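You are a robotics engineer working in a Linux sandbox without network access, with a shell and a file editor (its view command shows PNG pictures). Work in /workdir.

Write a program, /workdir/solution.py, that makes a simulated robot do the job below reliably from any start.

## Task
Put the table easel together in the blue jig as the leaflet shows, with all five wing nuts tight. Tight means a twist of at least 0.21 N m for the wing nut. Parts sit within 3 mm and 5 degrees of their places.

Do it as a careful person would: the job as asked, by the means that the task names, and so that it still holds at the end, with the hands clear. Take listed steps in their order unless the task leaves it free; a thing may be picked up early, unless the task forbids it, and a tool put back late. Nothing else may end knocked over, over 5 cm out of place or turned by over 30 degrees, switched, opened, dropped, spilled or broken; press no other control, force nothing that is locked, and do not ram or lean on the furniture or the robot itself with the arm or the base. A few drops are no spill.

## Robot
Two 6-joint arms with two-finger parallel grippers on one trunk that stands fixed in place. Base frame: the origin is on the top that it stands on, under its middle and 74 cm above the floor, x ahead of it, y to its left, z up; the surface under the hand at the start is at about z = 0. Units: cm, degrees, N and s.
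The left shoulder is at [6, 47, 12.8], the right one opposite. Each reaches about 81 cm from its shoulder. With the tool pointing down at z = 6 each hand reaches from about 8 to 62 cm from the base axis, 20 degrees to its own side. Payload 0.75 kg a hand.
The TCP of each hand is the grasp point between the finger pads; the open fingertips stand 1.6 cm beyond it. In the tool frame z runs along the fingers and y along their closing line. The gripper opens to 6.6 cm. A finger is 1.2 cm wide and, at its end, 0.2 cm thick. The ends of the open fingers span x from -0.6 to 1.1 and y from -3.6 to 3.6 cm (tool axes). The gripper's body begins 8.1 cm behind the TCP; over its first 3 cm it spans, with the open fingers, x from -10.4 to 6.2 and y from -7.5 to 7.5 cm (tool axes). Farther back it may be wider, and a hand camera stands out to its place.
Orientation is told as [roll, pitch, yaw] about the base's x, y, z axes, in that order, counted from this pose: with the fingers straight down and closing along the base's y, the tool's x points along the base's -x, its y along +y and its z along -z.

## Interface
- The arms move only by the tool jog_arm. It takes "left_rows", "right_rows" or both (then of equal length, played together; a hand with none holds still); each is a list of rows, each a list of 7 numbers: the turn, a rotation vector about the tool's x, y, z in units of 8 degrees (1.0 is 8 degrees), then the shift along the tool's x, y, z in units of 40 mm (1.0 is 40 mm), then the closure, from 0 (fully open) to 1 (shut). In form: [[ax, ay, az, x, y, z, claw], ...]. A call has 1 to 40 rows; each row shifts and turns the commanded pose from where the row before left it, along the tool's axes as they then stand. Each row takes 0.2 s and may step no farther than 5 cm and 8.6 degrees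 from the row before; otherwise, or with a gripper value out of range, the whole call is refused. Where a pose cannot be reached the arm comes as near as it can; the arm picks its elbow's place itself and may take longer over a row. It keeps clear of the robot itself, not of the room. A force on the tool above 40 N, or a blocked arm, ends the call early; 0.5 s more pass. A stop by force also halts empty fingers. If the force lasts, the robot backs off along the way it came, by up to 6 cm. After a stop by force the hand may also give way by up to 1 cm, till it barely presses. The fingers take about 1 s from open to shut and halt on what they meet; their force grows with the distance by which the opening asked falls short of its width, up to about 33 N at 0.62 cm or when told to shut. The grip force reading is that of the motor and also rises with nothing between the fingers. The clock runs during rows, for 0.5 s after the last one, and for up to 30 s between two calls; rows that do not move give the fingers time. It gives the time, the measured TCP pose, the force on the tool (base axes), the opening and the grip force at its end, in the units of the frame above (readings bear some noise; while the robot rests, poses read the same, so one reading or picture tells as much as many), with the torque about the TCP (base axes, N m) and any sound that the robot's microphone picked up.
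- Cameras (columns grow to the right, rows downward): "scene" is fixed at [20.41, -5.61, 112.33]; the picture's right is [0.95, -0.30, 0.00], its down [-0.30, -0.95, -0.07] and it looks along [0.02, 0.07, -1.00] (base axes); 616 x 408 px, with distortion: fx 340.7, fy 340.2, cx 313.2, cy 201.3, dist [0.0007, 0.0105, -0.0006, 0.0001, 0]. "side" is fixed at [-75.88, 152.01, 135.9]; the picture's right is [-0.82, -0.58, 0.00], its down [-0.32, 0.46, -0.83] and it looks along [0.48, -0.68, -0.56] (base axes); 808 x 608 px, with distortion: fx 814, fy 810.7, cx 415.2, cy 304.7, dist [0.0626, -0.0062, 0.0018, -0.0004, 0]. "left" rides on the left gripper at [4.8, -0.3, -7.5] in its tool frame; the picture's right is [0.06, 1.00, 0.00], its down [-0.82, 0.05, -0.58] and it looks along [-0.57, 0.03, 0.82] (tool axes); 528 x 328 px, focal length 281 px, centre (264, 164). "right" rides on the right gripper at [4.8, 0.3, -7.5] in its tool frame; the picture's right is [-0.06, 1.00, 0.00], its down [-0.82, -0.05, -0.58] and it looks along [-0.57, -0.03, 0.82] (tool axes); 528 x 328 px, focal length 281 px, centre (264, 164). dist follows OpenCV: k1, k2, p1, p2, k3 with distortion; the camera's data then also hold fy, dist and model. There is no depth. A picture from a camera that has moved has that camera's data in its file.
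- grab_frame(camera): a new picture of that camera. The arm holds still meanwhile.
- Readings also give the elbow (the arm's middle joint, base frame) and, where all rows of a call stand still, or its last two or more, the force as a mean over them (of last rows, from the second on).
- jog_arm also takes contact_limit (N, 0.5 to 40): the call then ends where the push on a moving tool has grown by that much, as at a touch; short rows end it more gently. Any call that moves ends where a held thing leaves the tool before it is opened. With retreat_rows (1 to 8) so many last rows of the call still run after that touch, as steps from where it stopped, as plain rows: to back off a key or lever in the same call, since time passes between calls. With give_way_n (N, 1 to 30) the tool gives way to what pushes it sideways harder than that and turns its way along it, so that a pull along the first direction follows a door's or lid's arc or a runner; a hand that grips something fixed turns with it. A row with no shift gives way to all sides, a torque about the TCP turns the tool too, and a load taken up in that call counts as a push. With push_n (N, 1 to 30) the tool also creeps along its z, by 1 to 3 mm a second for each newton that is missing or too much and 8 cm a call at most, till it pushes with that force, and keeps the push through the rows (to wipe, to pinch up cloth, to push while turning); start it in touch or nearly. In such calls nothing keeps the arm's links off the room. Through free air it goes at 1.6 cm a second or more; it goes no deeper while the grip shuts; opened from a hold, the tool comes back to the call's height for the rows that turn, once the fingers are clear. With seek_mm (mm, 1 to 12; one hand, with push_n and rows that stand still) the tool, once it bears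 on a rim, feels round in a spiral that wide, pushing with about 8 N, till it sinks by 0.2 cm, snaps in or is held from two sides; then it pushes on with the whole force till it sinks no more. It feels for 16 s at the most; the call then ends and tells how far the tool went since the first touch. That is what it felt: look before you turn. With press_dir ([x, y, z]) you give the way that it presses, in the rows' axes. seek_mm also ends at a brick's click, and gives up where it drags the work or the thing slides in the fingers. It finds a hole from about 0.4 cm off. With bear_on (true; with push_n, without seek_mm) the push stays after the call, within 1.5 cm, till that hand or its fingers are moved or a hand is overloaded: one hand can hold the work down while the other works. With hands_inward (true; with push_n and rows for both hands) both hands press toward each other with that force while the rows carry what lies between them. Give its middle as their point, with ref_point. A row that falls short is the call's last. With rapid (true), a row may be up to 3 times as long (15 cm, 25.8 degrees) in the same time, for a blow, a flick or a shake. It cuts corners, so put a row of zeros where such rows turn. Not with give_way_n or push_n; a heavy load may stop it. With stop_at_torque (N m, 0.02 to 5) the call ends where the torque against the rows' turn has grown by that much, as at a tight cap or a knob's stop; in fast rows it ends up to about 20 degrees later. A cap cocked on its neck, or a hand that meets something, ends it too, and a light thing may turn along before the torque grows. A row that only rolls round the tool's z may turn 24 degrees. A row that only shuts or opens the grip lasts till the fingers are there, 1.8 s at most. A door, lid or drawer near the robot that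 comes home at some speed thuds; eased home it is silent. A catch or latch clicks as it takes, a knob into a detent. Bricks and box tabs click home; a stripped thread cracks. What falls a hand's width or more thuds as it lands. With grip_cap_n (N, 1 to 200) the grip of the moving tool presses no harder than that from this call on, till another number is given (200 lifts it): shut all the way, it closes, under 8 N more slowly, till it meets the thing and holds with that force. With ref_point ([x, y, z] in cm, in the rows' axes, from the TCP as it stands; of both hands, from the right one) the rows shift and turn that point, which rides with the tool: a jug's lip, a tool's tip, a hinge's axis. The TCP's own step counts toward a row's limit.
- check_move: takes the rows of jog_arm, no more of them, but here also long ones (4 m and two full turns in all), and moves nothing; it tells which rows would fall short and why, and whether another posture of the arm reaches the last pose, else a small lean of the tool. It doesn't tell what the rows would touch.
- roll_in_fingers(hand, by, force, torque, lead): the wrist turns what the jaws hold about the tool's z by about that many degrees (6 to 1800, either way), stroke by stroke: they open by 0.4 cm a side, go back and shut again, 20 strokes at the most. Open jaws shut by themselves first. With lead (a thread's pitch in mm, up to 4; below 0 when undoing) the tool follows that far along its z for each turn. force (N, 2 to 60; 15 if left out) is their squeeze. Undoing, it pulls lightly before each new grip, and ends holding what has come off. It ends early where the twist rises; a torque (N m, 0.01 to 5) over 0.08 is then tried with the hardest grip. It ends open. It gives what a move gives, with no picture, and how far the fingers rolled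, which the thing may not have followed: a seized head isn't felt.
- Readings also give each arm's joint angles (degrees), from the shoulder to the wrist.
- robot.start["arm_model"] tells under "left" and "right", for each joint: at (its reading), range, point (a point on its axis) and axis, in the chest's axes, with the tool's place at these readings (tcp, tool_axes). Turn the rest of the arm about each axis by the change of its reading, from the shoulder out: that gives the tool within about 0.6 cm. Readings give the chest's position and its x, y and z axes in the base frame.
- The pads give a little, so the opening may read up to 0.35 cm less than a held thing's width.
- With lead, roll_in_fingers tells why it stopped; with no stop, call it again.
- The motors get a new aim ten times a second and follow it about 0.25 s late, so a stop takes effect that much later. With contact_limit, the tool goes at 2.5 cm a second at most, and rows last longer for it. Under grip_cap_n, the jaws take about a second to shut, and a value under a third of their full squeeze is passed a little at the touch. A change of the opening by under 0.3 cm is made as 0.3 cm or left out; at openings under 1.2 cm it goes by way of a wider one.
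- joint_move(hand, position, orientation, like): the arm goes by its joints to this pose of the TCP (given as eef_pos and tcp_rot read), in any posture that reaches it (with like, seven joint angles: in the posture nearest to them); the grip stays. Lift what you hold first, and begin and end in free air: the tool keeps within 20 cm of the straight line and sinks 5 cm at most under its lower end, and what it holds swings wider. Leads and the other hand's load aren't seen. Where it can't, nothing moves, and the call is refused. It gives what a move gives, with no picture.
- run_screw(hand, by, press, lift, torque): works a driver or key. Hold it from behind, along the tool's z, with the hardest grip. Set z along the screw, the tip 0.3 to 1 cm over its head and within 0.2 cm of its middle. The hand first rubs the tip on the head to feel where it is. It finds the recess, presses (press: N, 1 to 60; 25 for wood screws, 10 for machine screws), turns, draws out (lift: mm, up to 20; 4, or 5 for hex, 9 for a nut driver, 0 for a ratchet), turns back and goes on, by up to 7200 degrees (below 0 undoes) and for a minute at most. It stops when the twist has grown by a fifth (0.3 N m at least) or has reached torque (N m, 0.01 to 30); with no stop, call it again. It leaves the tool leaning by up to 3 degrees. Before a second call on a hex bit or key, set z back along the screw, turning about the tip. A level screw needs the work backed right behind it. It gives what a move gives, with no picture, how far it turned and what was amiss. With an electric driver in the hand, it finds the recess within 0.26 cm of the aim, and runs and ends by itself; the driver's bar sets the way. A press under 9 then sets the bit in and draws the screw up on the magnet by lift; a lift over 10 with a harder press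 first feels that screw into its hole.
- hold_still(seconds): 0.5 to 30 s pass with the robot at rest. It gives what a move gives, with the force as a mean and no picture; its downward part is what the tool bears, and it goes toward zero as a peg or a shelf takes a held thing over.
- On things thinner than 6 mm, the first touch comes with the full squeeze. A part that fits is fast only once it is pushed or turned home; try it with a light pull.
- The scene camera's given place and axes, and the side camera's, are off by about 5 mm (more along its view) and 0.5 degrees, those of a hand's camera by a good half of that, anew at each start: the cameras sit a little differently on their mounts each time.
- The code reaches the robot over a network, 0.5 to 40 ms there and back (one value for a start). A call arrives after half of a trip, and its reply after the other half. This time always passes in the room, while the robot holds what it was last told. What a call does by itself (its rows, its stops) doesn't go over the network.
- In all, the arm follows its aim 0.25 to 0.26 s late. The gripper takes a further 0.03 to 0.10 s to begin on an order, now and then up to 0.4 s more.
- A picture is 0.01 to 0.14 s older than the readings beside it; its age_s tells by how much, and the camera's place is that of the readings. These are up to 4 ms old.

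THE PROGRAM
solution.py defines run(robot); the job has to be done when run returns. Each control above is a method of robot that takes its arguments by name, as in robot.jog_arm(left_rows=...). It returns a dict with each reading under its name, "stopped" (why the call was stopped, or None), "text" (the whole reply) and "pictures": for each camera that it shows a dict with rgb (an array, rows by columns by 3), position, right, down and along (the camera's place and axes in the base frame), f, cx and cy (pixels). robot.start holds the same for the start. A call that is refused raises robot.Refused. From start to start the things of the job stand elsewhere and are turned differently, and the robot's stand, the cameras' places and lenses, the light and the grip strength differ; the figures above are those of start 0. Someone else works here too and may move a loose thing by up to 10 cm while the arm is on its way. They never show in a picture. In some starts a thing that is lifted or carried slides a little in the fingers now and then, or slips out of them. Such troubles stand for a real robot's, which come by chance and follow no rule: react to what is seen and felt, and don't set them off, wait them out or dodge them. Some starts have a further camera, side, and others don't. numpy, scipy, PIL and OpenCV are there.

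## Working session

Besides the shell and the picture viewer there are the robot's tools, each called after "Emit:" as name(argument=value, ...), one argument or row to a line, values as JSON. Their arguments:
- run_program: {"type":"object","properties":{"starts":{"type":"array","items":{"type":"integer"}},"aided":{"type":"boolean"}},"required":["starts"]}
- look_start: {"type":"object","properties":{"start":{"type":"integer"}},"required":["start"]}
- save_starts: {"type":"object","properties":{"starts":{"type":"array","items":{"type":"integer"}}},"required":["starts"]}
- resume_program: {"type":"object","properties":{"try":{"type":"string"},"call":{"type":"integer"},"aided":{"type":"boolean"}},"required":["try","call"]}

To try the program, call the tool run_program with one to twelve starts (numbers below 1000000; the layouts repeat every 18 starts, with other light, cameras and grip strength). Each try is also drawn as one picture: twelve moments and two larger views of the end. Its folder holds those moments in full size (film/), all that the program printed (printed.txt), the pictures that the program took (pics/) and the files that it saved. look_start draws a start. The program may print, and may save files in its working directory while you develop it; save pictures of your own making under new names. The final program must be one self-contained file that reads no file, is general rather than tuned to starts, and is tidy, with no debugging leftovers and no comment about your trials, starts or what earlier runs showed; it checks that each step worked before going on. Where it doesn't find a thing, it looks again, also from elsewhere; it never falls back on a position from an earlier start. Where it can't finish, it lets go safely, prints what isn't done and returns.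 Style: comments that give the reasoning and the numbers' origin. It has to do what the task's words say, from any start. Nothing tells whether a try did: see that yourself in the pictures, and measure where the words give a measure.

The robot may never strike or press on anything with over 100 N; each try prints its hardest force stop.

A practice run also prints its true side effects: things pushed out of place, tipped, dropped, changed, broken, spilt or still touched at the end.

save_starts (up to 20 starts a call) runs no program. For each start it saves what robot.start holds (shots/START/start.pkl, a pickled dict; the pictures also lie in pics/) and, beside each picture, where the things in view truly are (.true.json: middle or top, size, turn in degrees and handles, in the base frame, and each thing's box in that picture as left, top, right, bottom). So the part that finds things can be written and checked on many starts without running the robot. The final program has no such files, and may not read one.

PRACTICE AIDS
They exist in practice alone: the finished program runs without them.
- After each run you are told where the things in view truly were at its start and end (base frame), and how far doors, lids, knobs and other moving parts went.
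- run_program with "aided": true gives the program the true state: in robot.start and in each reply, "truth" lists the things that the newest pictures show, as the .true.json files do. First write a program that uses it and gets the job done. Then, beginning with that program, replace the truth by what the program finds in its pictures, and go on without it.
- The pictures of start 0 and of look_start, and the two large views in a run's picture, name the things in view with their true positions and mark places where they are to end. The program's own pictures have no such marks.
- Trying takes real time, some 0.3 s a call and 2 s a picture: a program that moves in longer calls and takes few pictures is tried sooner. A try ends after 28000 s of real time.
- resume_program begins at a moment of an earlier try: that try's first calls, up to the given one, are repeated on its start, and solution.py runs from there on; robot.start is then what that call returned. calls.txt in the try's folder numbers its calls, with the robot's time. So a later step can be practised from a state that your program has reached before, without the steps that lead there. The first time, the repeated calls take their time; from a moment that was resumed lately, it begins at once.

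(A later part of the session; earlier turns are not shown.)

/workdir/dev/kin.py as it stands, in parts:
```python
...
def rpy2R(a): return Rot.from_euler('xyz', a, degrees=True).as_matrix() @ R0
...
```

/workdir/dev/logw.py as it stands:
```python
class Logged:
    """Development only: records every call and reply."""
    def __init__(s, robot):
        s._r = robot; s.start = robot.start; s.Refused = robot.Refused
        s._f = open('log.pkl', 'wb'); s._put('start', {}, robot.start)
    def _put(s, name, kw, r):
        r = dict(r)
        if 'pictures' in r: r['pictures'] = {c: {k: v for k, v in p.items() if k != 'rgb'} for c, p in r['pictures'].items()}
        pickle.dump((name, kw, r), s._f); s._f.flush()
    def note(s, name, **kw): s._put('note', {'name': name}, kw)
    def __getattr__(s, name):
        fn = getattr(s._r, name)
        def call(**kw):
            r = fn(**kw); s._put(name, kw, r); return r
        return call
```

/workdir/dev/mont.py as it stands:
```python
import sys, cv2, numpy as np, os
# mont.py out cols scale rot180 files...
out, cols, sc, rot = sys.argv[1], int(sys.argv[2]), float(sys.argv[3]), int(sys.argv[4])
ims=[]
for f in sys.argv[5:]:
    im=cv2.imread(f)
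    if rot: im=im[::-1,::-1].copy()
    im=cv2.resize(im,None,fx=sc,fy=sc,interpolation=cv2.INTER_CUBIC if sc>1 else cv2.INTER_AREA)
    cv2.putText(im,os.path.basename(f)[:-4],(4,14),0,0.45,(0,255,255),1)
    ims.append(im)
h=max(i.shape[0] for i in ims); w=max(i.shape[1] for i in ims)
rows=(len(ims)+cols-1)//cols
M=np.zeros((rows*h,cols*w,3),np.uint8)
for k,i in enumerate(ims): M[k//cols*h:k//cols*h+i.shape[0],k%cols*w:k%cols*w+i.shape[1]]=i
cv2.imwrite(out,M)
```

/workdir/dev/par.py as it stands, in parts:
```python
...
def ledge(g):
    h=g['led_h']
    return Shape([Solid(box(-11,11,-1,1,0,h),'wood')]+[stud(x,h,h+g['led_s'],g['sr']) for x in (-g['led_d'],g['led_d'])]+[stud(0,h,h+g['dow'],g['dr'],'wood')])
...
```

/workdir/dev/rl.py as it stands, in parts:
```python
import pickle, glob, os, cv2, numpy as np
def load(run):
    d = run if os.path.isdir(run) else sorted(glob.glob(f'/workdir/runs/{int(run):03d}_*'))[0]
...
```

View /workdir/v/a.png

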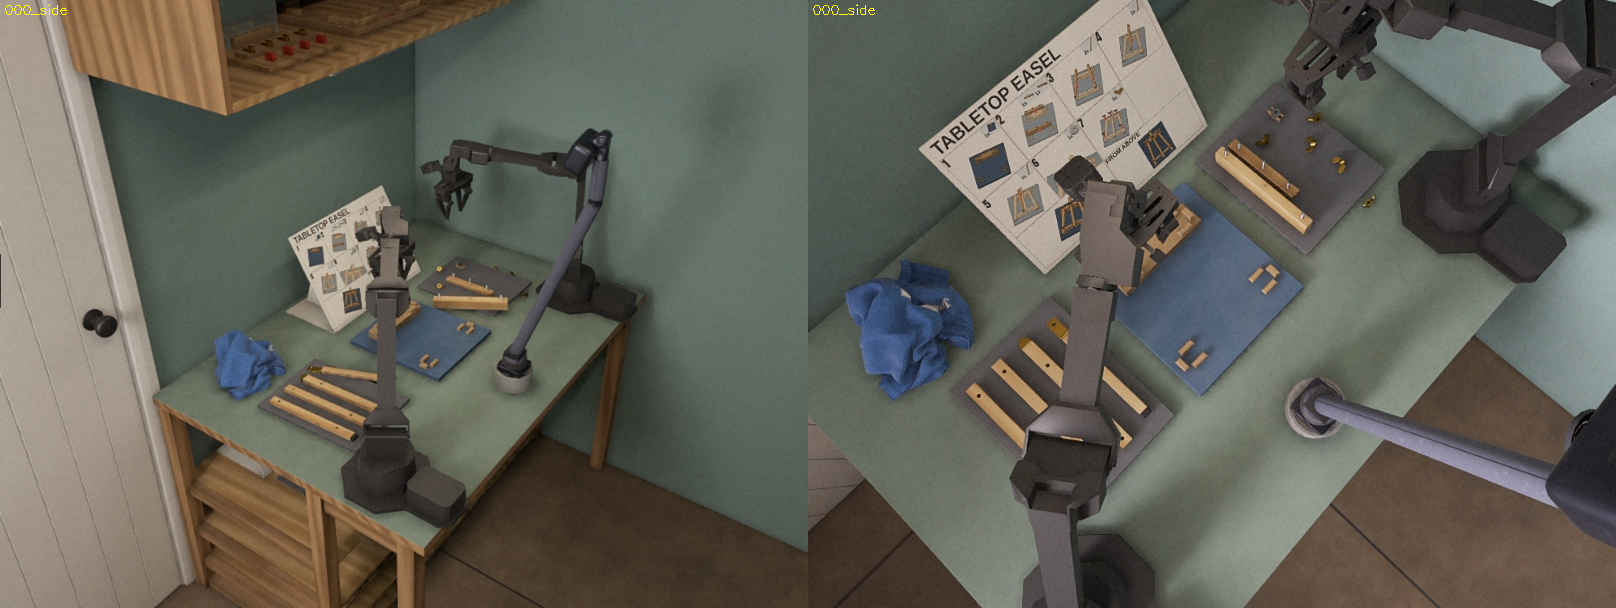

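```bash
cd /workdir; python - <<'E'
import json,numpy as np,cv2,pickle
c=json.load(open('shots/0/pics/000_side.json')); print(c)
def ray(u,v):
    K=np.array([[c['f'],0,c['cx']],[0,c['fy'],c['cy']],[0,0,1]]); x=cv2.undistortPoints(np.array([[[u,v]]],float),K,np.array(c['dist']))[0,0]
    return np.array(c['right'])*x[0]+np.array(c['down'])*x[1]+np.array(c['along'])
o=np.array(c['position'])
def hit(u,v,k,val): d=ray(u,v); return o+d*(val-o[k])/d[k]
a=hit(155,399,2,0); print('table back left',a, 'front left',hit(424,546,2,0),'back right',hit(414,221,2,0),'front right',hit(648,293,2,0))
b=hit(72,68,0,a[0]+1); print('cab back',b); print('cab front',hit(226,114,2,b[2]),hit(510,2,2,b[2]))
print('leaflet',hit(334,332,2,0),hit(421,271,2,0),hit(289,237,2,26.5),hit(382,186,2,26.5))
for n in range(18):
    T={t['name']:t for t in json.load(open(f'shots/{n}/pics/000_scene.true.json'))['things']}
    j=np.array(T['easel jig']['centre']); 
    if 'easel leaflet' in T:
        l=T['easel leaflet']; print(n,j[:2],np.round(np.array(l['centre'])-j,1)[:2],l['yaw'],end=' | ')
E
```

```text
{'position': [-75.88, 152.01, 135.9], 'right': [-0.8175, -0.5759, 0.0], 'down': [-0.3211, 0.4558, -0.8301], 'along': [0.4781, -0.6786, -0.5576], 'f': 814.0, 'cx': 415.2, 'cy': 304.7, 'fy': 810.7, 'dist': [0.0626, -0.0062, 0.0018, -0.0004, 0], 'model': 'radial', 'age_s': 0.098}
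table back left [69.82555837 59.7608459   0.        ] front left [-12.51553489  58.90793306   0.        ] back right [ 71.69555733 -56.72053246   0.        ] front right [-13.59405252 -59.51769446   0.        ]
cab back [70.82555837 60.01400267 84.57582986]
cab front [28.94121619 59.87990281 84.57582986] [ 27.36859571 -35.77412252  84.57582986]
leaflet [51.49342239 11.38265498  0.        ] [ 50.28630354 -30.28142917   0.        ] [65.56368242 11.4392948  26.5       ] [ 64.18403059 -29.05188954  26.5       ]
0 [30.5 -1.6] [31.  -9.1] -91.0 | 1 [30.5 -1.6] [29.5  2.9] -86.0 | 4 [35.5 -1.6] [29.1  0.7] -91.0 | 5 [30.5 -1.6] [27.7  3.5] -92.0 | 6 [30.5 -1.6] [30.8 -4.9] -89.0 | Traceback (most recent call last):
  File "<stdin>", line 13, in <module>
KeyError: 'easel jig'
```

```bash
cd /workdir; mkdir -p src
cat > src/10_space.py <<'E'
import cv2
import numpy as np
from scipy.optimize import least_squares
from scipy.spatial import ConvexHull

# ------------------------------------------------------------------ poses
# A pose is a 4 x 4 matrix; lengths are in cm, angles in radians.

X, Y, Z = np.eye(3)
DEG = np.pi / 180


def turn(v):
    """The rotation matrix of a rotation vector."""
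    return cv2.Rodrigues(np.asarray(v, float))[0]


def turn_of(R):
    """The rotation vector of a rotation matrix."""
    v = np.array([R[2, 1] - R[1, 2], R[0, 2] - R[2, 0], R[1, 0] - R[0, 1]]) / 2
    cos = (np.trace(R[:3, :3]) - 1) / 2
    if cos < -0.9:
        return cv2.Rodrigues(np.ascontiguousarray(R[:3, :3]))[0].ravel()
    return v / np.sinc(np.arctan2(norm(v), cos) / np.pi)


def norm(v):
    return np.linalg.norm(v, axis=-1)


def unit(v):
    return v / (norm(v)[..., None] + 1e-12)


def pose(p=(0, 0, 0), R=np.eye(3)):
    T = np.eye(4)
    T[:3, :3], T[:3, 3] = R, p
    return T


def level(x, y, z, yaw=0.0):
    return pose((x, y, z), turn(Z * yaw))


def inv(T):
    return pose(-T[:3, :3].T @ T[:3, 3], T[:3, :3].T)


def app(T, points):
    return np.asarray(points) @ T[:3, :3].T + T[:3, 3]


def moved(T, step, pivot=None):
    """T shifted by step[:3] and turned by step[3:] about a pivot (its origin if none)."""
    pivot = T[:3, 3] if pivot is None else pivot
    R = turn(step[3:]) if len(step) > 3 else np.eye(3)
    return pose(R @ (T[:3, 3] - pivot) + pivot + step[:3], R @ T[:3, :3])


def gap(A, B):
    """The step that moved() needs to take pose B to pose A."""
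    return np.r_[A[:3, 3] - B[:3, 3], turn_of(A[:3, :3] @ B[:3, :3].T)]


def heading(v):
    return np.arctan2(v[1], v[0])


# ------------------------------------------------------------------ kinematics
# Link lengths and joint ranges are those of robot.start["arm_model"]. Joint
# angles are counted alike on both arms here, the elbow's from square.

DOWN = np.diag([-1.0, 1.0, -1.0])        # the tool's axes at roll, pitch, yaw = 0
FLANGE = turn(Y * -90 * DEG) @ DOWN
SHOULDER = {"left": np.array([6, 47, 12.8]), "right": np.array([6, -47, 12.8])}
UPPER_ARM, FOREARM, HAND = np.array([6.0, 0, 30]), 30.0, 19.975
LOWEST = np.array([-175, -104, -80, -120, 12, -175]) * DEG
HIGHEST = np.array([175, 70, 88, 120, 126, 175]) * DEG


def elbow_of(side, q):
    return SHOULDER[side] + turn(Z * q[0]) @ turn(Y * q[1]) @ UPPER_ARM


def tool_of(side, q):
    fore = turn(Z * q[0]) @ turn(Y * (q[1] + q[2]))
    hand = fore @ turn(X * q[3]) @ turn(Y * q[4]) @ turn(X * q[5])
    return pose(elbow_of(side, q) + fore[:, 0] * FOREARM + hand[:, 0] * HAND, hand @ FLANGE)


def joints_of(side, T):
    """Joint angles, elbow up. Out of reach the elbow comes out straight, beyond its range."""
    hand = T[:3, :3] @ FLANGE.T
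    wrist = T[:3, 3] - hand[:, 0] * HAND - SHOULDER[side]
    upper = norm(UPPER_ARM)
    bend = np.arccos(np.clip((wrist @ wrist - upper ** 2 - FOREARM ** 2) / (2 * upper * FOREARM), -1, 1))
    rise = np.arctan2(wrist[2], norm(wrist[:2])) + np.arctan2(FOREARM * np.sin(bend), upper + FOREARM * np.cos(bend))
    shoulder = np.arctan2(UPPER_ARM[2], UPPER_ARM[0]) - rise
    M = (turn(Z * heading(wrist)) @ turn(Y * (bend - rise))).T @ hand
    return np.array([heading(wrist), shoulder, bend - rise - shoulder, np.arctan2(M[1, 0], -M[2, 0]),
                     np.arccos(np.clip(M[0, 0], -1, 1)), np.arctan2(M[0, 1], M[0, 2])])


def hanging(yaw, lean=(0, 0, 0)):
    """Tool axes with the fingers down and the camera looking toward yaw, then leant by a rotation vector."""
    return turn(lean) @ turn(Z * yaw) @ DOWN

E
python - <<'E'
import sys,pickle; sys.path.insert(0,'dev')
exec(open('src/10_space.py').read())
import kin
s=pickle.load(open('shots/0/start.pkl','rb'))
print([ (j['at'],j['range']) for j in s['arm_model']['right']['joints']] if 'joints' in s['arm_model']['right'] else s['arm_model']['right'])
for side in ('left','right'):
    T=pose(s[side+'_eef_pos'],kin.rpy2R(s[side+'_tcp_rot'])); q=joints_of(side,T); print(np.round(q/DEG,1), s[side+'_joint angles'], np.abs(tool_of(side,q)-T).max())
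    p=s['pictures'][side]; print({k:v for k,v in p.items() if k!='rgb'})
for d in (55,57,58,58.5,59,59.5,59.8,60,60.18):
    print(d,np.degrees(np.arccos((d*d-936-900)/(2*30.594*30))-np.arctan2(30,6)).round(1),end='; ')
E
```

```text
{'at': [20.56, 3.98, 0.0, 82.12, -0.08, 94.8, 20.4], 'range': [[-175.0, 175.0], [-104.0, 70.0], [0.0, 0.0], [2.0, 178.0], [-175.0, 175.0], [-105.0, 126.0], [-175.0, 175.0]], 'point': [[6.0, -47.0, -4.8], [6.0, -47.0, 0.0], [6.0, -47.0, 0.0], [13.51, -44.18, 29.52], [32.19, -37.18, 30.88], [41.54, -33.67, 31.56], [41.39, -33.74, 21.09]], 'axis': [[0.0, 0.0, 1.0], [-0.3511, 0.9363, 0.0], [0.0, 0.0, 0.0], [-0.3511, 0.9363, 0.0], [0.9342, 0.3503, 0.068], [-0.351, 0.9364, -0.0013], [-0.0142, -0.0068, -0.9999]], 'slides': [False, False, False, False, False, False, False], 'tcp': [41.26, -33.81, 11.59], 'tool_axes': [[-0.9999, -0.0017, 0.0134], [-0.0018, 1.0, -0.0067], [-0.0134, -0.0068, -0.9999]]}
[-55.2  33.3 -46.6   0.  104.4 -54.8] [55.1, 33.3, 0.0, 43.4, 0.0, 104.3, 54.8] 7.105427357601002e-15
{'position': array([30.13,  5.37, 29.01]), 'right': array([-0.0552,  0.9984,  0.016 ]), 'down': array([0.8231, 0.0364, 0.5666]), 'along': array([ 0.5651,  0.0445, -0.8238]), 'f': 281.4, 'cx': 264.0, 'cy': 164.0, 'age_s': 0.114}
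[20.6  3.9 -7.8 -0.1 94.8 20.5] [20.6, 4.0, 0.0, 82.1, -0.1, 94.8, 20.4] 3.552713678800501e-15
{'position': array([ 36.61, -33.44,  31.92]), 'right': array([ 0.058 ,  0.9983, -0.0074]), 'down': array([ 0.8247, -0.0437,  0.5638]), 'along': array([ 0.5625, -0.0388, -0.8258]), 'f': 281.4, 'cx': 264.0, 'cy': 164.0, 'age_s': 0.115}
55 -29.1; 57 -39.0; 58 -45.0; 58.5 -48.5; 59 -52.3; 59.5 -56.9; 59.8 -60.1; 60 -62.6; 60.18 -65.3; 
```

```bash
cd /workdir; sed -i 's/LOWEST = np.array(\[-175, -104, -80,/LOWEST = np.array([-175, -104, -65,/' src/10_space.py
cat > src/20_shapes.py <<'E'

# ------------------------------------------------------------------ shapes
# Every thing is a set of convex solids, each of one material. Sizes were
# measured by fitting these models to hand-camera pictures from many sides.

TABLE, WOOD, BLUE, GREY, BLACK, BRASS, STEEL, HOLE = range(8)
COLOURS = [(105, 115, 92), (205, 160, 105), (75, 100, 130), (95, 85, 85),
           (40, 38, 38), (150, 105, 30), (140, 140, 140), (45, 30, 20)]


class Solid:
    """A convex solid: its faces as planes, and points along its edges.

    An edge point is a row of place, tangent, the two faces' normals, and a
    flag for the shallow edges of round things, which show only in outline."""

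    def __init__(self, corners, material, step=0.35):
        corners = np.array(corners, float)
        hull = ConvexHull(corners)
        self.material = material
        self.corners = corners[hull.vertices]
        self.middle = self.corners.mean(0)
        self.radius = norm(self.corners - self.middle).max()
        self.planes = hull.equations[np.unique(np.round(hull.equations, 4) + 0.0, axis=0, return_index=True)[1]]
        edges = []
        for face, (ends, neighbours) in enumerate(zip(hull.simplices, hull.neighbors)):
            for k, other in enumerate(neighbours):
                n1, n2 = hull.equations[face, :3], hull.equations[other, :3]
                if other > face and n1 @ n2 < 0.9999:
                    a, b = corners[ends[k - 1]], corners[ends[k - 2]]
                    n = max(1, round(norm(b - a) / step))
                    edges += [[*(a + (b - a) * (i + 0.5) / n), *unit(b - a), *n1, *n2, n1 @ n2 > 0.9]
                              for i in range(n)]
        self.edges = np.array(edges, float)

    def depth_along(self, eye, rays):
        """Where each ray from the eye enters the solid; infinite for those that miss."""
        slope = rays @ self.planes[:, :3].T
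        t = -(self.planes[:, :3] @ eye + self.planes[:, 3]) / np.where(slope == 0, 1e-9, slope)
        enter, leave = np.where(slope < 0, t, 0).max(1), np.where(slope >= 0, t, np.inf).min(1)
        return np.where(leave - enter > 0.03, enter, np.inf)

    def distance(self, points):
        """How far outside the solid the points lie (a little short of it off edges); negative inside."""
        return (points @ self.planes[:, :3].T + self.planes[:, 3]).max(-1)


class Shape:
    """Solids, and round holes given as (x, z of the mouth, radius, +1 or -1 as it faces up or down)."""

    def __init__(self, solids, holes=()):
        self.solids = solids
        a = np.arange(12) * 30 * DEG
        c, s, o = np.cos(a), np.sin(a), np.zeros(12)
        rims = [np.stack([x + r * c, r * s, z + o, -s, c, o, o, o, up + o, o, o, up + o, o], 1)
                for x, z, r, up in holes]
        self.edges = np.vstack([solid.edges for solid in solids] + rims)
        self.owner = np.concatenate([np.full(len(solid.edges), k) for k, solid in enumerate(solids)]
                                    + [np.full(12, -1)] * len(rims))
        self.material = np.array([solid.material for solid in solids] + [HOLE])[self.owner]
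        self.corners = np.vstack([solid.corners for solid in solids])
        self.middle = (self.corners.min(0) + self.corners.max(0)) / 2
        self.radius = norm(self.corners - self.middle).max()


def box(xs, ys, zs):
    return [(x, y, z) for x in xs for y in ys for z in zs]


def disc(x, z, r, n=16):
    return [(x + r * np.cos(a), r * np.sin(a), z) for a in np.arange(n) * 2 * np.pi / n]


def peg(x, foot, length, r, material=STEEL):
    top = foot + length
    return Solid(disc(x, foot, r) + disc(x, top - 0.1, r) + disc(x, top, r - 0.1), material)


def through(x, thickness, r):
    return [(x, thickness, r, 1), (x, 0, r, -1)]


# The jig's x runs from the ledge's seat to the head rail's; the origin is
# under the middle of its plate.
PLATE, RISER = 1.46, 3.6             # heights of the two seats
LEDGE_X, HEAD_X = -9.0, 9.07
LEDGE_HEIGHT, RAIL_HEIGHT = 3.4, 1.2
LEDGE_STUD, HEAD_STUD = 9.2, 6.0     # the outer studs' distance from the middle
STUD, LONG_STUD, DOWEL = 1.85, 2.45, 1.0
SLAT, LEAF = 1.08, 0.15              # thickness of legs and mast, and of the prop's brass leaf
BOARD = 1.1


def jig_shape():
    def guide(xs, ys, z):
        xs, ys = sorted(xs), sorted(ys)
        return Solid(box(xs, ys, (z, z + 0.7))
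                     + box((xs[0] + 0.2, xs[1] - 0.2), (ys[0] + 0.2, ys[1] - 0.2), (z + 0.9,)), WOOD)

    solids = [Solid(box((-15, 15), (-13.5, 13.5), (0, PLATE)), BLUE, 0.6),
              Solid(box((HEAD_X - 2.4, HEAD_X + 2.4), (-9.5, 9.5), (PLATE, RISER)), WOOD)]
    for x, z, half_width, half_length in ((HEAD_X, RISER, 1.14, 8.1), (LEDGE_X, PLATE, 1.04, 11.08)):
        for s in (1, -1):
            cheek = s * (half_length - 3.55), s * (half_length - 0.55)
            solids += [guide((x + t * half_width, x + t * (half_width + 1.12)), cheek, z) for t in (1, -1)]
            solids.append(guide((x - 1.2, x + 1.2), (s * half_length, s * (half_length + 1.12)), z))
    return Shape(solids)


def nut_shape():
    wing = [(0.5, 0.68), (0.7, 0.35), (1.35, 0.75), (1.6, 1.35), (1.45, 1.8), (0.95, 1.7)]
    solids = [Solid(disc(0, 0, 0.7, 20) + disc(0, NUT_BODY, 0.7, 20), BRASS, 0.2)]
    solids += [Solid([(s * x, y, z) for x, z in wing for y in (-0.15, 0.15)], BRASS, 0.2) for s in (1, -1)]
    return Shape(solids, through(0, NUT_BODY, 0.3))


def finger_shape(opening):
    """Both fingers in the tool frame: a tapering blade and the knuckle beside the camera."""
    blade = [(-0.22, 0, 1.65), (0.88, 0, 1.65), (-0.22, 0.05, 1.65), (0.88, 0.05, 1.65), (2.15, 0.5, -4.5),
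             (2.15, 2.55, -4.5), (-2.8, 0.68, -6), (-2.8, 3.1, -6), (1, 0.68, -6)]
    knuckle = [(x, y, z) for y in (0.55, 2.3) for x, z in
               ((2.0, -3.9), (2.5, -4.3), (2.7, -4.8), (2.65, -5.4), (2.4, -5.8), (1.5, -6.6), (1.0, -4.3), (0, -7))]
    return Shape([Solid([(x, s * (opening / 2 + y), z) for x, y, z in piece], BLACK, 0.15)
                  for piece in (blade, knuckle) for s in (1, -1)])


# Rails run along their own x, studs up. Slats have their origin under the
# hole that goes on the head rail, and reach along -x to the ledge.
NUT_BODY = 0.7
LEG_HOLE, MAST_HOLE = -18.3, -18.05
SHAPES = {
    "jig": jig_shape(),
    "head rail": Shape([Solid(box((-8, 8), (-1.1, 1.1), (0, RAIL_HEIGHT)), WOOD), peg(0, RAIL_HEIGHT, LONG_STUD, 0.25)]
                       + [peg(x, RAIL_HEIGHT, STUD, 0.25) for x in (-HEAD_STUD, HEAD_STUD)]),
    "ledge": Shape([Solid(box((-11, 11), (-1, 1), (0, LEDGE_HEIGHT)), WOOD), peg(0, LEDGE_HEIGHT, DOWEL, 0.28, WOOD)]
                   + [peg(x, LEDGE_HEIGHT, STUD, 0.25) for x in (-LEDGE_STUD, LEDGE_STUD)]),
    "leg": Shape([Solid(box((-23.0, 2.13), (-1, 1), (0, SLAT)), WOOD), Solid(box((-23.97, -23.0), (-1, 1), (0, SLAT)), BLACK)],
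                 through(0, SLAT, 0.31) + through(LEG_HOLE, SLAT, 0.31)),
    "mast": Shape([Solid(box((-19.36, 5.2), (-1.1, 1.1), (0, SLAT)), WOOD),
                   Solid(box((5.2, 5.8), (-1.1, 1.1), (0, SLAT)) + box((6.94,), (-0.3, 0.3), (0.2, 0.9)), BRASS)],
                  through(0, SLAT, 0.31) + through(MAST_HOLE, SLAT, 0.31)),
    "prop": Shape([Solid(box((-22.2, -3.15), (-0.94, 0.94), (0, 0.95)), WOOD),
                   Solid(box((-23.1, -22.2), (-0.94, 0.94), (0, 0.95)), BLACK),
                   Solid(box((-3.0, 1.03), (-1, 1), (0, LEAF)), BRASS)], through(0, LEAF, 0.31)),
    "washer": Shape([Solid(disc(0, 0, 0.9, 24) + disc(0, 0.3, 0.9, 24), STEEL, 0.2)], through(0, 0.3, 0.3)),
    "nut": nut_shape(),
    "rail board": Shape([Solid(box((-14, 14), (-11.5, 11.5), (0, BOARD)), GREY, 0.6)]),
    "leg board": Shape([Solid(box((-15.5, 15.5), (-11.5, 11.5), (0, BOARD)), GREY, 0.6)]),
}


class Thing:
    def __init__(self, kind, T, shape=None):
        self.kind, self.T, self.shape = kind, T, shape or SHAPES[kind]

    @property
    def middle(self):
        return app(self.T, self.shape.middle)

    def distance(self, points):
        own = app(inv(self.T), points)
        return np.min([solid.distance(own) for solid in self.shape.solids], 0)

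E
cat > src/30_sight.py <<'E'

# ------------------------------------------------------------------ measuring in pictures

def tones(rgb):
    """Log brightness and two log colour ratios: their steps at an edge change little with light or colour cast."""
    r, g, b = np.moveaxis(np.log(np.asarray(rgb, np.float32) + 12), -1, 0)
    return np.stack([(r + g + b) * 0.117, (r - b) * 0.7, (g - (r + b) / 2) * 1.4], -1)


TONES = tones(COLOURS)


class View:
    """A hand-camera picture, with the camera's pose T and the mask of what the fingers leave open."""

    def __init__(self, picture, opening):
        self.rgb, self.opening = picture["rgb"], opening
        self.f, self.centre = picture["f"], np.array([picture["cx"], picture["cy"]]) - 0.5
        self.size = np.array(self.rgb.shape[1::-1])
        self.tones = cv2.GaussianBlur(tones(self.rgb), (0, 0), 0.7)
        u, _, v = np.linalg.svd(np.stack([picture["right"], picture["down"], picture["along"]], 1))
        self.T = self.read = pose(picture["position"], u @ v)
        self.open = np.ones(self.rgb.shape[:2], bool)

    def place(self, tool, mount, margin=4):
        self.tool, self.T = tool, tool @ mount
        fingers = self.cover(Thing("fingers", tool, finger_shape(self.opening)))
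        self.open = cv2.dilate(fingers, np.ones((2 * margin + 1,) * 2)) == 0

    def pixel(self, points):
        own = app(inv(self.T), points)
        return own[..., :2] / np.maximum(own[..., 2:], 0.1) * self.f + self.centre

    def point(self, pixel, z):
        """Where a pixel's ray meets height z."""
        ray = self.T[:3, :3] @ np.r_[(pixel - self.centre) / self.f, 1]
        return self.T[:3, 3] + ray * (z - self.T[2, 3]) / ray[2]

    def shows(self, pixels):
        u, v = np.moveaxis(np.clip(pixels, 0, self.size - 1).astype(int), -1, 0)
        return ((pixels > 3) & (pixels < self.size - 4)).all(-1) & self.open[v, u]

    def cover(self, thing, materials=None):
        """The thing's silhouette as a mask."""
        mask = np.zeros(self.open.shape, np.uint8)
        for solid in thing.shape.solids:
            if materials is None or solid.material in materials:
                outline = np.clip(self.pixel(app(thing.T, solid.corners)), -3000, 3000) * 8
                cv2.fillConvexPoly(mask, cv2.convexHull(outline.astype(np.int32)), 1, shift=3)
        return mask

    def look_up(self, layer, pixels):
        pixels = pixels.astype(np.float32)
        return cv2.remap(layer, pixels[..., 0], pixels[..., 1], cv2.INTER_LINEAR, borderMode=cv2.BORDER_REPLICATE)


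class Outline:
    """The edge points of a thing that a view should show, and the step of tone expected across each."""

    def __init__(self, view, thing, world, every=1):
        self.view, self.thing = view, thing
        shape, eye = thing.shape, view.T[:3, 3]
        edges = shape.edges
        toward = app(inv(thing.T), eye) - edges[:, :3]
        first, second = (toward * edges[:, 6:9]).sum(1) > 0, (toward * edges[:, 9:12]).sum(1) > 0
        rim = first != second
        chosen = np.flatnonzero(np.where(edges[:, 12] > 0, rim, first | second))[::every]
        chosen = chosen[view.shows(view.pixel(app(thing.T, edges[chosen, :3])))]

        # Cast a ray through each point: it tells what hides the point, or else what lies behind it.
        points = app(thing.T, edges[chosen, :3])
        rays = unit(points - eye)
        nearest, behind = np.full(len(chosen), np.inf), np.full(len(chosen), TABLE)
        for other in [thing] + [t for t in world if t is not thing]:
            own_eye, own_rays = app(inv(other.T), eye), rays @ other.T[:3, :3]
            to = other.shape.middle - own_eye
            if not (to @ to - (own_rays @ to) ** 2 < other.shape.radius ** 2).any():
                continue
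            for k, solid in enumerate(other.shape.solids):
                to = solid.middle - own_eye
                near = to @ to - (own_rays @ to) ** 2 < solid.radius ** 2
                near = np.flatnonzero(near & (shape.owner[chosen] != k) if other is thing else near)
                if len(near):
                    depth = solid.depth_along(own_eye, own_rays[near])
                    behind[near[depth < nearest[near]]] = solid.material
                    nearest[near] = np.minimum(depth, nearest[near])

        edges, own, hole = edges[chosen], shape.material[chosen], shape.material[chosen] == HOLE
        outward = np.where(hole[:, None], np.cross(edges[:, 3:6], Z), edges[:, 6:9] + edges[:, 9:12])
        at = view.pixel(points)
        along = view.pixel(app(thing.T, edges[:, :3] + 0.01 * edges[:, 3:6])) - at
        across = unit(along[:, ::-1] * (1, -1))
        out = view.pixel(app(thing.T, edges[:, :3] + 0.01 * outward)) - at
        across *= np.where((out * across).sum(1) < 0, -1, 1)[:, None]
        keep = (nearest > norm(points - eye) - 0.12) & (norm(along) > 0.02)
        step = np.where((rim[chosen] | hole)[:, None], TONES[behind] - TONES[own], 0)
        self.index, self.points, self.across = chosen[keep], edges[keep, :3], across[keep]
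        self.step, self.plain, self.hole = unit(step[keep]), norm(step[keep]) < 1e-3, hole[keep]

    def measure(self, radius):
        """Search across each edge. Gives the misses in pixels, their weights, and their change per cm of shift."""
        view, across = self.view, self.across
        points = app(self.thing.T, self.points)
        offsets = np.arange(-radius - 1.5, radius + 1.51, 0.5)
        line = view.pixel(points)[:, None] + across[:, None] * offsets[:, None]
        profile = sum(view.look_up(view.tones, line + k * across[:, None, ::-1] * (1, -1)) for k in (-1, 0, 1)) / 3
        slope = profile[:, 2:] - profile[:, :-2]
        # Between two faces of one material either may be the brighter.
        strength = np.where(self.plain[:, None], abs(slope[..., 0]), (slope * self.step[:, None]).sum(2))
        before, middle, after, offsets = strength[:, :-2], strength[:, 1:-1], strength[:, 2:], offsets[2:-2]
        peaks = np.where((middle > before) & (middle >= after), middle * np.exp(-(offsets / radius) ** 2), 0)
        best = np.arange(len(points)), peaks.argmax(1)
        a, b, c = before[best], middle[best], after[best]
        miss = offsets[best[1]] + np.clip((a - c) / (a - 2 * b + c - 1e-9), -1, 1) / 4
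        # Grain alone gives steps of about 0.008; clear edges give 0.04 and more.
        weight = np.clip((b - 0.008) / 0.03, 0, 1) * (peaks[best] > 0) * np.where(self.plain, 0.5 * (radius <= 4), 1)
        own = app(inv(view.T), points)
        gradient = np.c_[across, -(across * own[:, :2]).sum(1) / own[:, 2]] / own[:, 2:] * view.f
        return miss, weight, gradient @ view.T[:3, :3].T, points


class Fit:
    """Moves things as one rigid group until their edges lie on those in the pictures.

    pairs lists (view, thing); doubt gives the prior's deviations, three in cm
    and three in degrees, about the first thing's middle and along the given
    axes; radii are the search widths in pixels, round by round. Afterwards
    score is the share of the outline that was found in place, count the number
    of its points, and information the inverse covariance of the group's pose."""

    def __init__(self, pairs, world, doubt, radii=(6, 4, 3, 2, 2), axes=np.eye(3), every=1):
        things = list({id(thing): thing for _, thing in pairs}.values())
        frame = np.kron(np.eye(2), axes)
        prior = frame @ np.diag(1 / (np.array(doubt) * [1, 1, 1, DEG, DEG, DEG]) ** 2) @ frame.T
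        gone = np.zeros(6)
        self.score, self.count, self.information = 0.0, 0, prior
        for k, radius in enumerate(radii):
            if k % 2 == 0:
                self.outlines = [Outline(view, thing, world, every) for view, thing in pairs]
                self.outlines = [outline for outline in self.outlines if len(outline.points)]
            if not self.outlines:
                return
            miss, weight, gradient, points = map(np.concatenate, zip(*(o.measure(radius) for o in self.outlines)))
            pivot = things[0].middle
            J = np.hstack([gradient, np.cross(points - pivot, gradient)])
            step = np.zeros(6)
            for _ in range(5):
                # Neighbouring points share their errors, so each counts for a third.
                robust = weight / (1 + ((miss - J @ step) * 4 / radius) ** 2) / 3
                self.information = prior + (J.T * robust) @ J
                step = np.linalg.solve(self.information, (J.T * robust) @ miss - prior @ gone)
            gone += step
            for thing in things:
                thing.T = moved(thing.T, step, pivot)
        clear = ~np.concatenate([o.plain for o in self.outlines])
        self.found = (weight > 0.25) & (abs(miss - J @ step) < 1)
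        self.count = clear.sum()
        self.score = self.found[clear].sum() / max(1, self.count)

E
cat > src/40_arm.py <<'E'

# ------------------------------------------------------------------ arms

OPEN = 6.6
# What must stay clear, in the tool frame: the gripper's body as the task gives
# it, with 1 cm more for the camera block on its -x side, and the wrist behind it.
HAND_CORNERS = np.array(box((-11.4, 6.2), (-3, 3), (-8.1, -13)) + box((-4, 4), (-7.5, 7.5), (-8.1, -13))
                        + box((-4.5, 4.5), (-4.5, 4.5), (-24,)))


class Trouble(Exception):
    """A step did not work; whoever catches this looks again or gives up."""


class Room:
    """The free space. The bench's corner and the leaflet lie at fixed distances from where the jig was set out."""

    def __init__(self):
        self.jig = None

    def free(self, side, T, q):
        points = app(T, HAND_CORNERS)
        x, y, z = points.T
        jig_x, jig_y = (25, 0) if self.jig is None else self.jig
        wall = jig_y - 57
        behind = np.where(abs(y - jig_y) < 36, jig_x + 15.5 + 0.5 * z, jig_x + 39)
        own_base = (norm(points[:, :2] - SHOULDER[side][:2]) < 9) & (z < 45)
        pole = (norm(points[:, :2]) < 7)
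        return (z.min() > 1.0 and y.min() > wall + 1.5 and elbow_of(side, q)[1] > wall + 7
                and (x < behind).all() and not own_base.any() and not pole.any())


class Arm:
    """One arm. Poses given to it and by it are true poses, corrected by its calibration."""

    def __init__(self, robot, side, room):
        self.robot, self.side, self.room = robot, side, room
        self.offsets, self.shift = np.zeros(6), np.zeros(3)   # of the joints' zeros, and of the arm's foot
        self.take(robot.start)
        self.aim = self.read
        self.given_mount = self.mount = inv(self.read) @ View(robot.start["pictures"][side], self.opening).read
        self.claw = 1 - self.opening / OPEN

    def take(self, reply):
        roll, pitch, yaw = np.array(reply[self.side + "_tcp_rot"]) * DEG
        self.read = pose(reply[self.side + "_eef_pos"], turn(Z * yaw) @ turn(Y * pitch) @ turn(X * roll) @ DOWN)
        self.opening = reply[self.side + "_opening"]
        self.force, self.torque = np.array(reply[self.side + "_force"]), np.array(reply[self.side + "_ft_torque"])

    def as_true(self, T):
        return pose(self.shift) @ tool_of(self.side, joints_of(self.side, T) + self.offsets)

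    def as_read(self, T):
        return tool_of(self.side, self.joints(T))

    def joints(self, T):
        return joints_of(self.side, pose(-self.shift) @ T) - self.offsets

    @property
    def T(self):
        return self.as_true(self.read)

    def reaches(self, T, margin=5):
        q = self.joints(T)
        return bool((q > LOWEST + margin * DEG).all() and (q < HIGHEST - margin * DEG).all()
                    and self.room.free(self.side, T, q))

    # -------------------------------------------------------------- moving

    def play(self, aims, rest=0, **options):
        """Send the tool through these aims (poses as read), one row each, and rest for some rows more."""
        rows = []
        for aim in list(aims) + [None] * rest:
            step = np.eye(4) if aim is None else inv(self.aim) @ aim
            rows.append([*map(float, np.r_[turn_of(step) / DEG / 8, step[:3, 3] / 4]), float(self.claw)])
            self.aim = self.aim @ step
        for first in range(0, len(rows), 40):
            reply = self.robot.jog_arm(**{self.side + "_rows": rows[first:first + 40]}, **options)
            self.take(reply)
            if reply["stopped"]:
                self.aim = self.read     # a stop drops the command
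                return reply["stopped"]
        return None

    def way(self, start, end, step):
        """Aims from start to end: the place goes straight, the axes as the joints take them, so no joint wraps."""
        q0, q1 = joints_of(self.side, start), joints_of(self.side, end)
        fine = np.linspace(0, 1, 25)
        axes = [tool_of(self.side, q0 + s * (q1 - q0))[:3, :3] for s in fine]
        swing = max(norm(turn_of(a.T @ b)) for a, b in zip(axes, axes[1:])) * 24 / DEG
        n = int(np.ceil(max(norm(end[:3, 3] - start[:3, 3]) / step, swing / 7.5, 1)))
        # Half steps at both ends ease the start and the stop.
        shares = (np.arange(n) + 0.5) / n if n > 2 else np.arange(1, n) / n
        return [pose(start[:3, 3] + s * (end[:3, 3] - start[:3, 3]), tool_of(self.side, q0 + s * (q1 - q0))[:3, :3])
                for s in shares] + [end]

    def go(self, *poses, step=3.5, rest=1):
        aims = [self.aim]
        for T in poses:
            aims += self.way(aims[-1], self.as_read(T), step)
        stopped = self.play(aims[1:], rest)
        if stopped:
            raise Trouble(f"the {self.side} arm was stopped: {stopped}")

    def travel(self, T, height, step=3.5):
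        """Up to at least this height, across, and down to T."""
        here = self.as_true(self.aim)
        corners = [moved(P, Z * (height - P[2, 3])) for P in (here, T) if P[2, 3] < height - 0.5]
        self.go(*corners, T, step=step)

    def grip(self, opening, **options):
        self.claw = 1 - opening / OPEN
        self.play([], 1, **options)
        return self.opening

    # -------------------------------------------------------------- seeing

    def see(self):
        view = View(self.robot.grab_frame(camera=self.side)["pictures"][self.side], self.opening)
        self.settle_view(view)
        return view

    def settle_view(self, view):
        view.place(self.as_true(view.read @ inv(self.given_mount)), self.mount)

    def viewpoint(self, point, R, distance, row=100):
        """The tool pose with axes R whose camera sees the point at this distance, mid-picture in this row."""
        sight = app(self.mount, unit(np.array([0, (row - 164) / 281, 1])) * distance)
        return pose(point - R @ sight, R)

E
cat > dev/build.py <<'E'
import sys,glob
parts=sorted(glob.glob('/workdir/src/*.py'))
src=''.join(open(f).read() for f in parts)
open('/workdir/dev/core.py','w').write(src)
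if len(sys.argv)>1 and sys.argv[1]!='core':
    if sys.argv[1]!='final':
        src+='\n'+open('/workdir/dev/logw.py').read().replace('class Logged','import pickle\nclass Logged')
        for x in sys.argv[1:]: src+='\n'+open(f'/workdir/dev/{x}.py').read()
    open('/workdir/solution.py','w').write(src)
    compile(src,'solution.py','exec')
E
python dev/build.py core; cd dev; python - <<'E'
from core import *
import pickle
np.set_printoptions(precision=1,suppress=True,linewidth=200)
class Rb: start=pickle.load(open('../shots/0/start.pkl','rb'))
room=Room()
A={s:Arm(Rb,s,room) for s in ('left','right')}
room.jig=(25.5,-1.6)
for s,sg,c in (('right',1,(30,-4,1)),('left',-1,(30,-4,1)),('right',1,(32,-37,1)),('left',-1,(31,30,1))):
  a=A[s]
  for d in (22,30,38):
    for lean in (0,15):
      print(s,c,d,lean,[y for y in range(-180,180,30) if a.reaches(a.viewpoint(np.array(c),hanging(y*DEG,turn(Z*y*DEG)@Y*lean*DEG),d))])
E
```

```text
right (30, -4, 1) 22 0 [-180, -150, -90, -60, -30, 0, 30, 60, 90, 120, 150]
right (30, -4, 1) 22 15 [-180, -150, -90, -60, -30, 0, 30, 60, 90, 120, 150]
right (30, -4, 1) 30 0 [-180, -30, 0, 30, 60, 90, 120, 150]
right (30, -4, 1) 30 15 [-180, -150, -90, -60, -30, 0, 120, 150]
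right (30, -4, 1) 38 0 [0, 30, 60, 90, 120]
right (30, -4, 1) 38 15 [-150, -90]
left (30, -4, 1) 22 0 [-120, -90, -60, -30, 0]
left (30, -4, 1) 22 15 [-180, 60, 90, 150]
left (30, -4, 1) 30 0 [-120, -90, -60, -30]
left (30, -4, 1) 30 15 []
left (30, -4, 1) 38 0 [-90, -60]
left (30, -4, 1) 38 15 []
right (32, -37, 1) 22 0 [-180, -120, -90, -60, -30, 0, 30, 60, 90, 120, 150]
right (32, -37, 1) 22 15 [-180, -150, -120, -90, -60, -30, 0, 30, 60, 90, 120, 150]
right (32, -37, 1) 30 0 [-180, -120, -90, -60, -30, 0, 30, 60, 90, 120, 150]
right (32, -37, 1) 30 15 [-180, -150, -120, -90, -60, -30, 0, 30, 60, 90, 120, 150]
right (32, -37, 1) 38 0 [-180, -120, -90, -60, -30, 30, 60, 90, 120, 150]
right (32, -37, 1) 38 15 [-180, -150, -120, -90, -60, -30, 0, 30, 60, 90, 120, 150]
left (31, 30, 1) 22 0 [-180, -150, -120, -90, -60, -30, 0, 30, 60, 90, 120]
left (31, 30, 1) 22 15 [-180, -150, -120, -90, -60, -30, 0, 30, 60, 90, 120]
left (31, 30, 1) 30 0 [-180, -150, -120, -90, -60, -30, 0, 30, 60, 90, 120]
left (31, 30, 1) 30 15 [-180, -150, -120, -90, -60, -30, 0, 30, 60, 90, 120]
left (31, 30, 1) 38 0 [-180, -150, -120, -90, -60, -30, 0, 30, 60, 90, 120]
left (31, 30, 1) 38 15 [-180, -150, -120, -90, -60, -30, 0, 30, 60, 90, 120]
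```

```bash
cd /workdir; cat >> src/40_arm.py <<'E'
    def glance(self, point, distance, yaw, pitch=0, roll=0, row=100, floor=14):
        """Picture a point from the reachable pose nearest to the one wished for (pitch and roll in degrees)."""
        point = np.asarray(point, float)
        sideways = np.cross(unit((point - SHOULDER[self.side]) * (1, 1, 0)), Z)
        changes = sorted(box((0, 1, -1, 2, -2, 3, -3), (0, 1, -1, 2, -2, 3, 4), (0, 1, 2)), key=lambda c: np.dot(c, c))
        for swing, lean, nearer in changes:
            R = hanging(yaw + swing * 20 * DEG, sideways * lean * 8 * DEG) @ turn(np.array([roll, pitch, 0]) * DEG)
            T = self.viewpoint(point, R, distance * (1 - 0.1 * nearer), row)
            if self.reaches(T):
                self.travel(T, floor)
                return self.see()
        raise Trouble(f"the {self.side} camera cannot look at {np.round(point)}")

    def bearing(self, point):
        return heading(point - SHOULDER[self.side])

E
cat > dev/collect.py <<'E'
def run(robot):
    import time
    t0=time.time()
    robot=Logged(robot); room=Room()
    A={s:Arm(robot,s,room) for s in ('left','right')}
    def park(a):
        s=1 if a.side=='left' else -1
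        a.travel(pose((30,s*36,24),hanging(-s*20*DEG)),20)
    park(A['left'])
    for side in ('right','left'):
        a=A[side]; s=1 if side=='left' else -1
        c=np.array([30,-4,1.5]); a.glance(c,36,a.bearing(c),row=130)
        if room.jig is None:
            T=[t for n,kw,r in rl_load() for t in r.get('truth') or [] if t['name']=='easel jig'][0]; room.jig=T['centre'][:2]
        J=np.r_[room.jig,2]
        for x,y,d,sw,pi,ro in ((7,5,21,-55,0,0),(6,-2,24,10,-20,0),(-7,-4,23,-25,0,20),(-7,6,20,60,0,0),(0,6,24,140,15,-15)):
            p=J+(x,s*y,0); a.glance(p,d,a.bearing(p)-s*sw*DEG,pi,ro)
            if sw==60: a.grip(0); a.see(); a.grip(OPEN)
        for k,y in enumerate((19,27,35,43) if s<0 else (21,29,37,45)):
            a.glance(J+(1+6*(-1)**k,s*y,0),38,-s*90*DEG,12,0,row=60)
        park(a)
    print(time.time()-t0)
def rl_load():
    f=open('log.pkl','rb'); out=[]
    while True:
        try: out.append(pickle.load(f))
        except EOFError: return out
E
python dev/build.py collect
```

```text
(no output)
```

Emit:
run_program(
  starts=[7],
  aided=true,
)

```text
start 7: the program crashed; ended at 20 s after 15 calls; force stops 0; side effects: none; picture: runs/008_start7/film.png
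truly, at the start (base frame, cm): picture ledge middle [38.6, -21.8, 1.5], turned 180.0 degrees; head rail middle [32.4, -35.5, 3.0], turned -175.0 degrees; easel leg middle [35.7, 36.2, 1.7], turned -88.0 degrees; easel leg middle [35.9, 30.6, 1.7], turned -88.0 degrees; easel mast middle [36.2, 25.0, 1.7], turned -88.0 degrees; hinged prop middle [47.5, 21.2, 1.5], turned -70.0 degrees; thick washer middle [48.1, -45.0, 2.1], turned -92.0 degrees; wing nut middle [20.2, -32.5, 0.5], turned -93.0 degrees; wing nut middle [29.0, -44.2, 1.6], turned -154.0 degrees; wing nut middle [30.2, -48.9, 1.6], turned 157.0 degrees; wing nut middle [43.7, -47.9, 1.6], turned 165.0 degrees; wing nut middle [39.1, -47.1, 1.6], turned 117.0 degrees; rail board middle [39.3, -38.7, 1.0], turned -92.0 degrees; leg board middle [36.1, 27.8, 0.6], turned -88.0 degrees; blue team shirt middle [65.4, 32.0, 3.1], its own corners (two of the hem, then the upper outer ends) [[68.6, 33.2, 0.9], [66.0, 33.8, 0.1], [59.6, 40.7, 0.1], [68.1, 22.1, 0.2]], the middle of its top edge [61.0, 30.4, 0.2], 21% lying open; prop leg middle [36.0, 17.1, 1.6], turned to 0.0 degrees (shut 0.0, open 30.0)
truly, at the end (base frame, cm): picture ledge middle [38.6, -21.8, 1.5], turned 180.0 degrees; head rail middle [32.4, -35.5, 3.0], turned -175.0 degrees; easel leg middle [35.7, 36.2, 1.7], turned -88.0 degrees; easel leg middle [35.9, 30.6, 1.7], turned -88.0 degrees; easel mast middle [36.2, 25.0, 1.7], turned -88.0 degrees; hinged prop middle [47.5, 21.2, 1.5], turned -70.0 degrees; thick washer middle [48.1, -45.0, 2.1], turned -92.0 degrees; wing nut middle [20.2, -32.5, 0.5], turned -93.0 degrees; wing nut middle [29.0, -44.2, 1.6], turned -154.0 degrees; wing nut middle [30.2, -48.9, 1.6], turned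 157.0 degrees; wing nut middle [43.7, -47.9, 1.6], turned 165.0 degrees; wing nut middle [39.1, -47.1, 1.6], turned 117.0 degrees; easel jig middle [35.5, -6.6, 2.4], turned -90.0 degrees; leg board middle [36.1, 27.8, 0.6], turned -88.0 degrees; rail board middle [39.3, -38.7, 1.0], turned -92.0 degrees; prop leg middle [36.0, 17.1, 1.6], turned to 0.0 degrees (shut 0.0, open 30.0)
truly, parts that move: prop leg turns from 0 (shut) to 30 (open) degrees: 0 at the start, 0 to 0 on the way, 0 at the end
Traceback (most recent call last):
  File "solution.py", line 610, in run
    p=J+(x,s*y,0); a.glance(p,d,a.bearing(p)-s*sw*DEG,pi,ro)
                   ~~~~~~~~^^^^^^^^^^^^^^^^^^^^^^^^^^^^^^^^^
  File "solution.py", line 569, in glance
    self.travel(T, floor)
    ~~~~~~~~~~~^^^^^^^^^^
  File "solution.py", line 538, in travel
    self.go(*corners, T, step=step)
    ~~~~~~~^^^^^^^^^^^^^^^^^^^^^^^^
  File "solution.py", line 530, in go
    stopped = self.play(aims[1:], rest)
  File "solution.py", line 507, in play
    reply = self.robot.jog_arm(**{self.side + "_rows": rows[first:first + 40]}, **options)
  File "solution.py", line 591, in call
    r = fn(**kw); s._put(name, kw, r); return r
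Refused: row 1 steps farther than a row can; nothing moved
```

```bash
cd /workdir; python dev/mont.py v/a.png 5 0.7 1 $(ls runs/008_start7/pics/*.png | grep -v /000_)
```

```text
(no output)
```

```bash
cd /workdir; python - <<'E'
f='src/40_arm.py'; s=open(f).read()
s=s.replace('''        for aim in list(aims) + [None] * rest:
            step = np.eye(4) if aim is None else inv(self.aim) @ aim
            rows.append([*map(float, np.r_[turn_of(step) / DEG / 8, step[:3, 3] / 4]), float(self.claw)])
            self.aim = self.aim @ step
''','''        for aim in aims:
            step, self.aim = inv(self.aim) @ aim, aim
            rows.append([*map(float, np.r_[turn_of(step) / DEG / 8, step[:3, 3] / 4, self.claw])])
        rows += [[0, 0, 0, 0, 0, 0, float(self.claw)]] * rest
''')
open(f,'w').write(s)
E
python dev/build.py collect
```

```text
(no output)
```

Emit:
run_program(
  starts=[7],
  aided=true,
)

```text
start 7: the program ran to its end; ended at 70 s after 49 calls; force stops 0; side effects: none; picture: runs/009_start7/film.png
truly, at the start (base frame, cm): picture ledge middle [38.6, -21.8, 1.5], turned 180.0 degrees; head rail middle [32.4, -35.5, 3.0], turned -175.0 degrees; easel leg middle [35.7, 36.2, 1.7], turned -88.0 degrees; easel leg middle [35.9, 30.6, 1.7], turned -88.0 degrees; easel mast middle [36.2, 25.0, 1.7], turned -88.0 degrees; hinged prop middle [47.5, 21.2, 1.5], turned -70.0 degrees; thick washer middle [48.1, -45.0, 2.1], turned -92.0 degrees; wing nut middle [20.2, -32.5, 0.5], turned -93.0 degrees; wing nut middle [29.0, -44.2, 1.6], turned -154.0 degrees; wing nut middle [30.2, -48.9, 1.6], turned 157.0 degrees; wing nut middle [43.7, -47.9, 1.6], turned 165.0 degrees; wing nut middle [39.1, -47.1, 1.6],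 turned 117.0 degrees; rail board middle [39.3, -38.7, 1.0], turned -92.0 degrees; leg board middle [36.1, 27.8, 0.6], turned -88.0 degrees; blue team shirt middle [65.4, 32.0, 3.1], its own corners (two of the hem, then the upper outer ends) [[68.6, 33.2, 0.9], [66.0, 33.8, 0.1], [59.6, 40.7, 0.1], [68.1, 22.1, 0.2]], the middle of its top edge [61.0, 30.4, 0.2], 21% lying open; prop leg middle [36.0, 17.1, 1.6], turned to 0.0 degrees (shut 0.0, open 30.0)
truly, at the end (base frame, cm): picture ledge middle [38.6, -21.8, 1.5], turned 180.0 degrees; head rail middle [32.4, -35.5, 3.0], turned -175.0 degrees; easel leg middle [35.7, 36.2, 1.7], turned -88.0 degrees; easel leg middle [35.9, 30.6, 1.7], turned -88.0 degrees; easel mast middle [36.2, 25.0, 1.7], turned -88.0 degrees; hinged prop middle [47.5, 21.2, 1.5], turned -70.0 degrees; thick washer middle [48.1, -45.0, 2.1], turned -92.0 degrees; wing nut middle [20.2, -32.5, 0.5], turned -93.0 degrees; wing nut middle [29.0, -44.2, 1.6], turned -154.0 degrees; wing nut middle [30.2, -48.9, 1.6], turned 157.0 degrees; wing nut middle [43.7, -47.9, 1.6], turned 165.0 degrees; wing nut middle [39.1, -47.1, 1.6], turned 117.0 degrees; rail board middle [39.3, -38.7, 1.0], turned -92.0 degrees; leg board middle [36.1, 27.8, 0.6], turned -88.0 degrees; prop leg middle [36.0, 17.1, 1.6], turned to 0.0 degrees (shut 0.0, open 30.0); easel jig middle [35.5, -6.6, 2.4], turned -90.0 degrees
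truly, parts that move: prop leg turns from 0 (shut) to 30 (open) degrees: 0 at the start, 0 to 0 on the way, 0 at the end
79.73411631584167
```

```bash
cd /workdir; python dev/mont.py v/a.png 5 0.7 1 $(ls runs/009_start7/pics/*.png | grep -v /000_)
```

```text
(no output)
```

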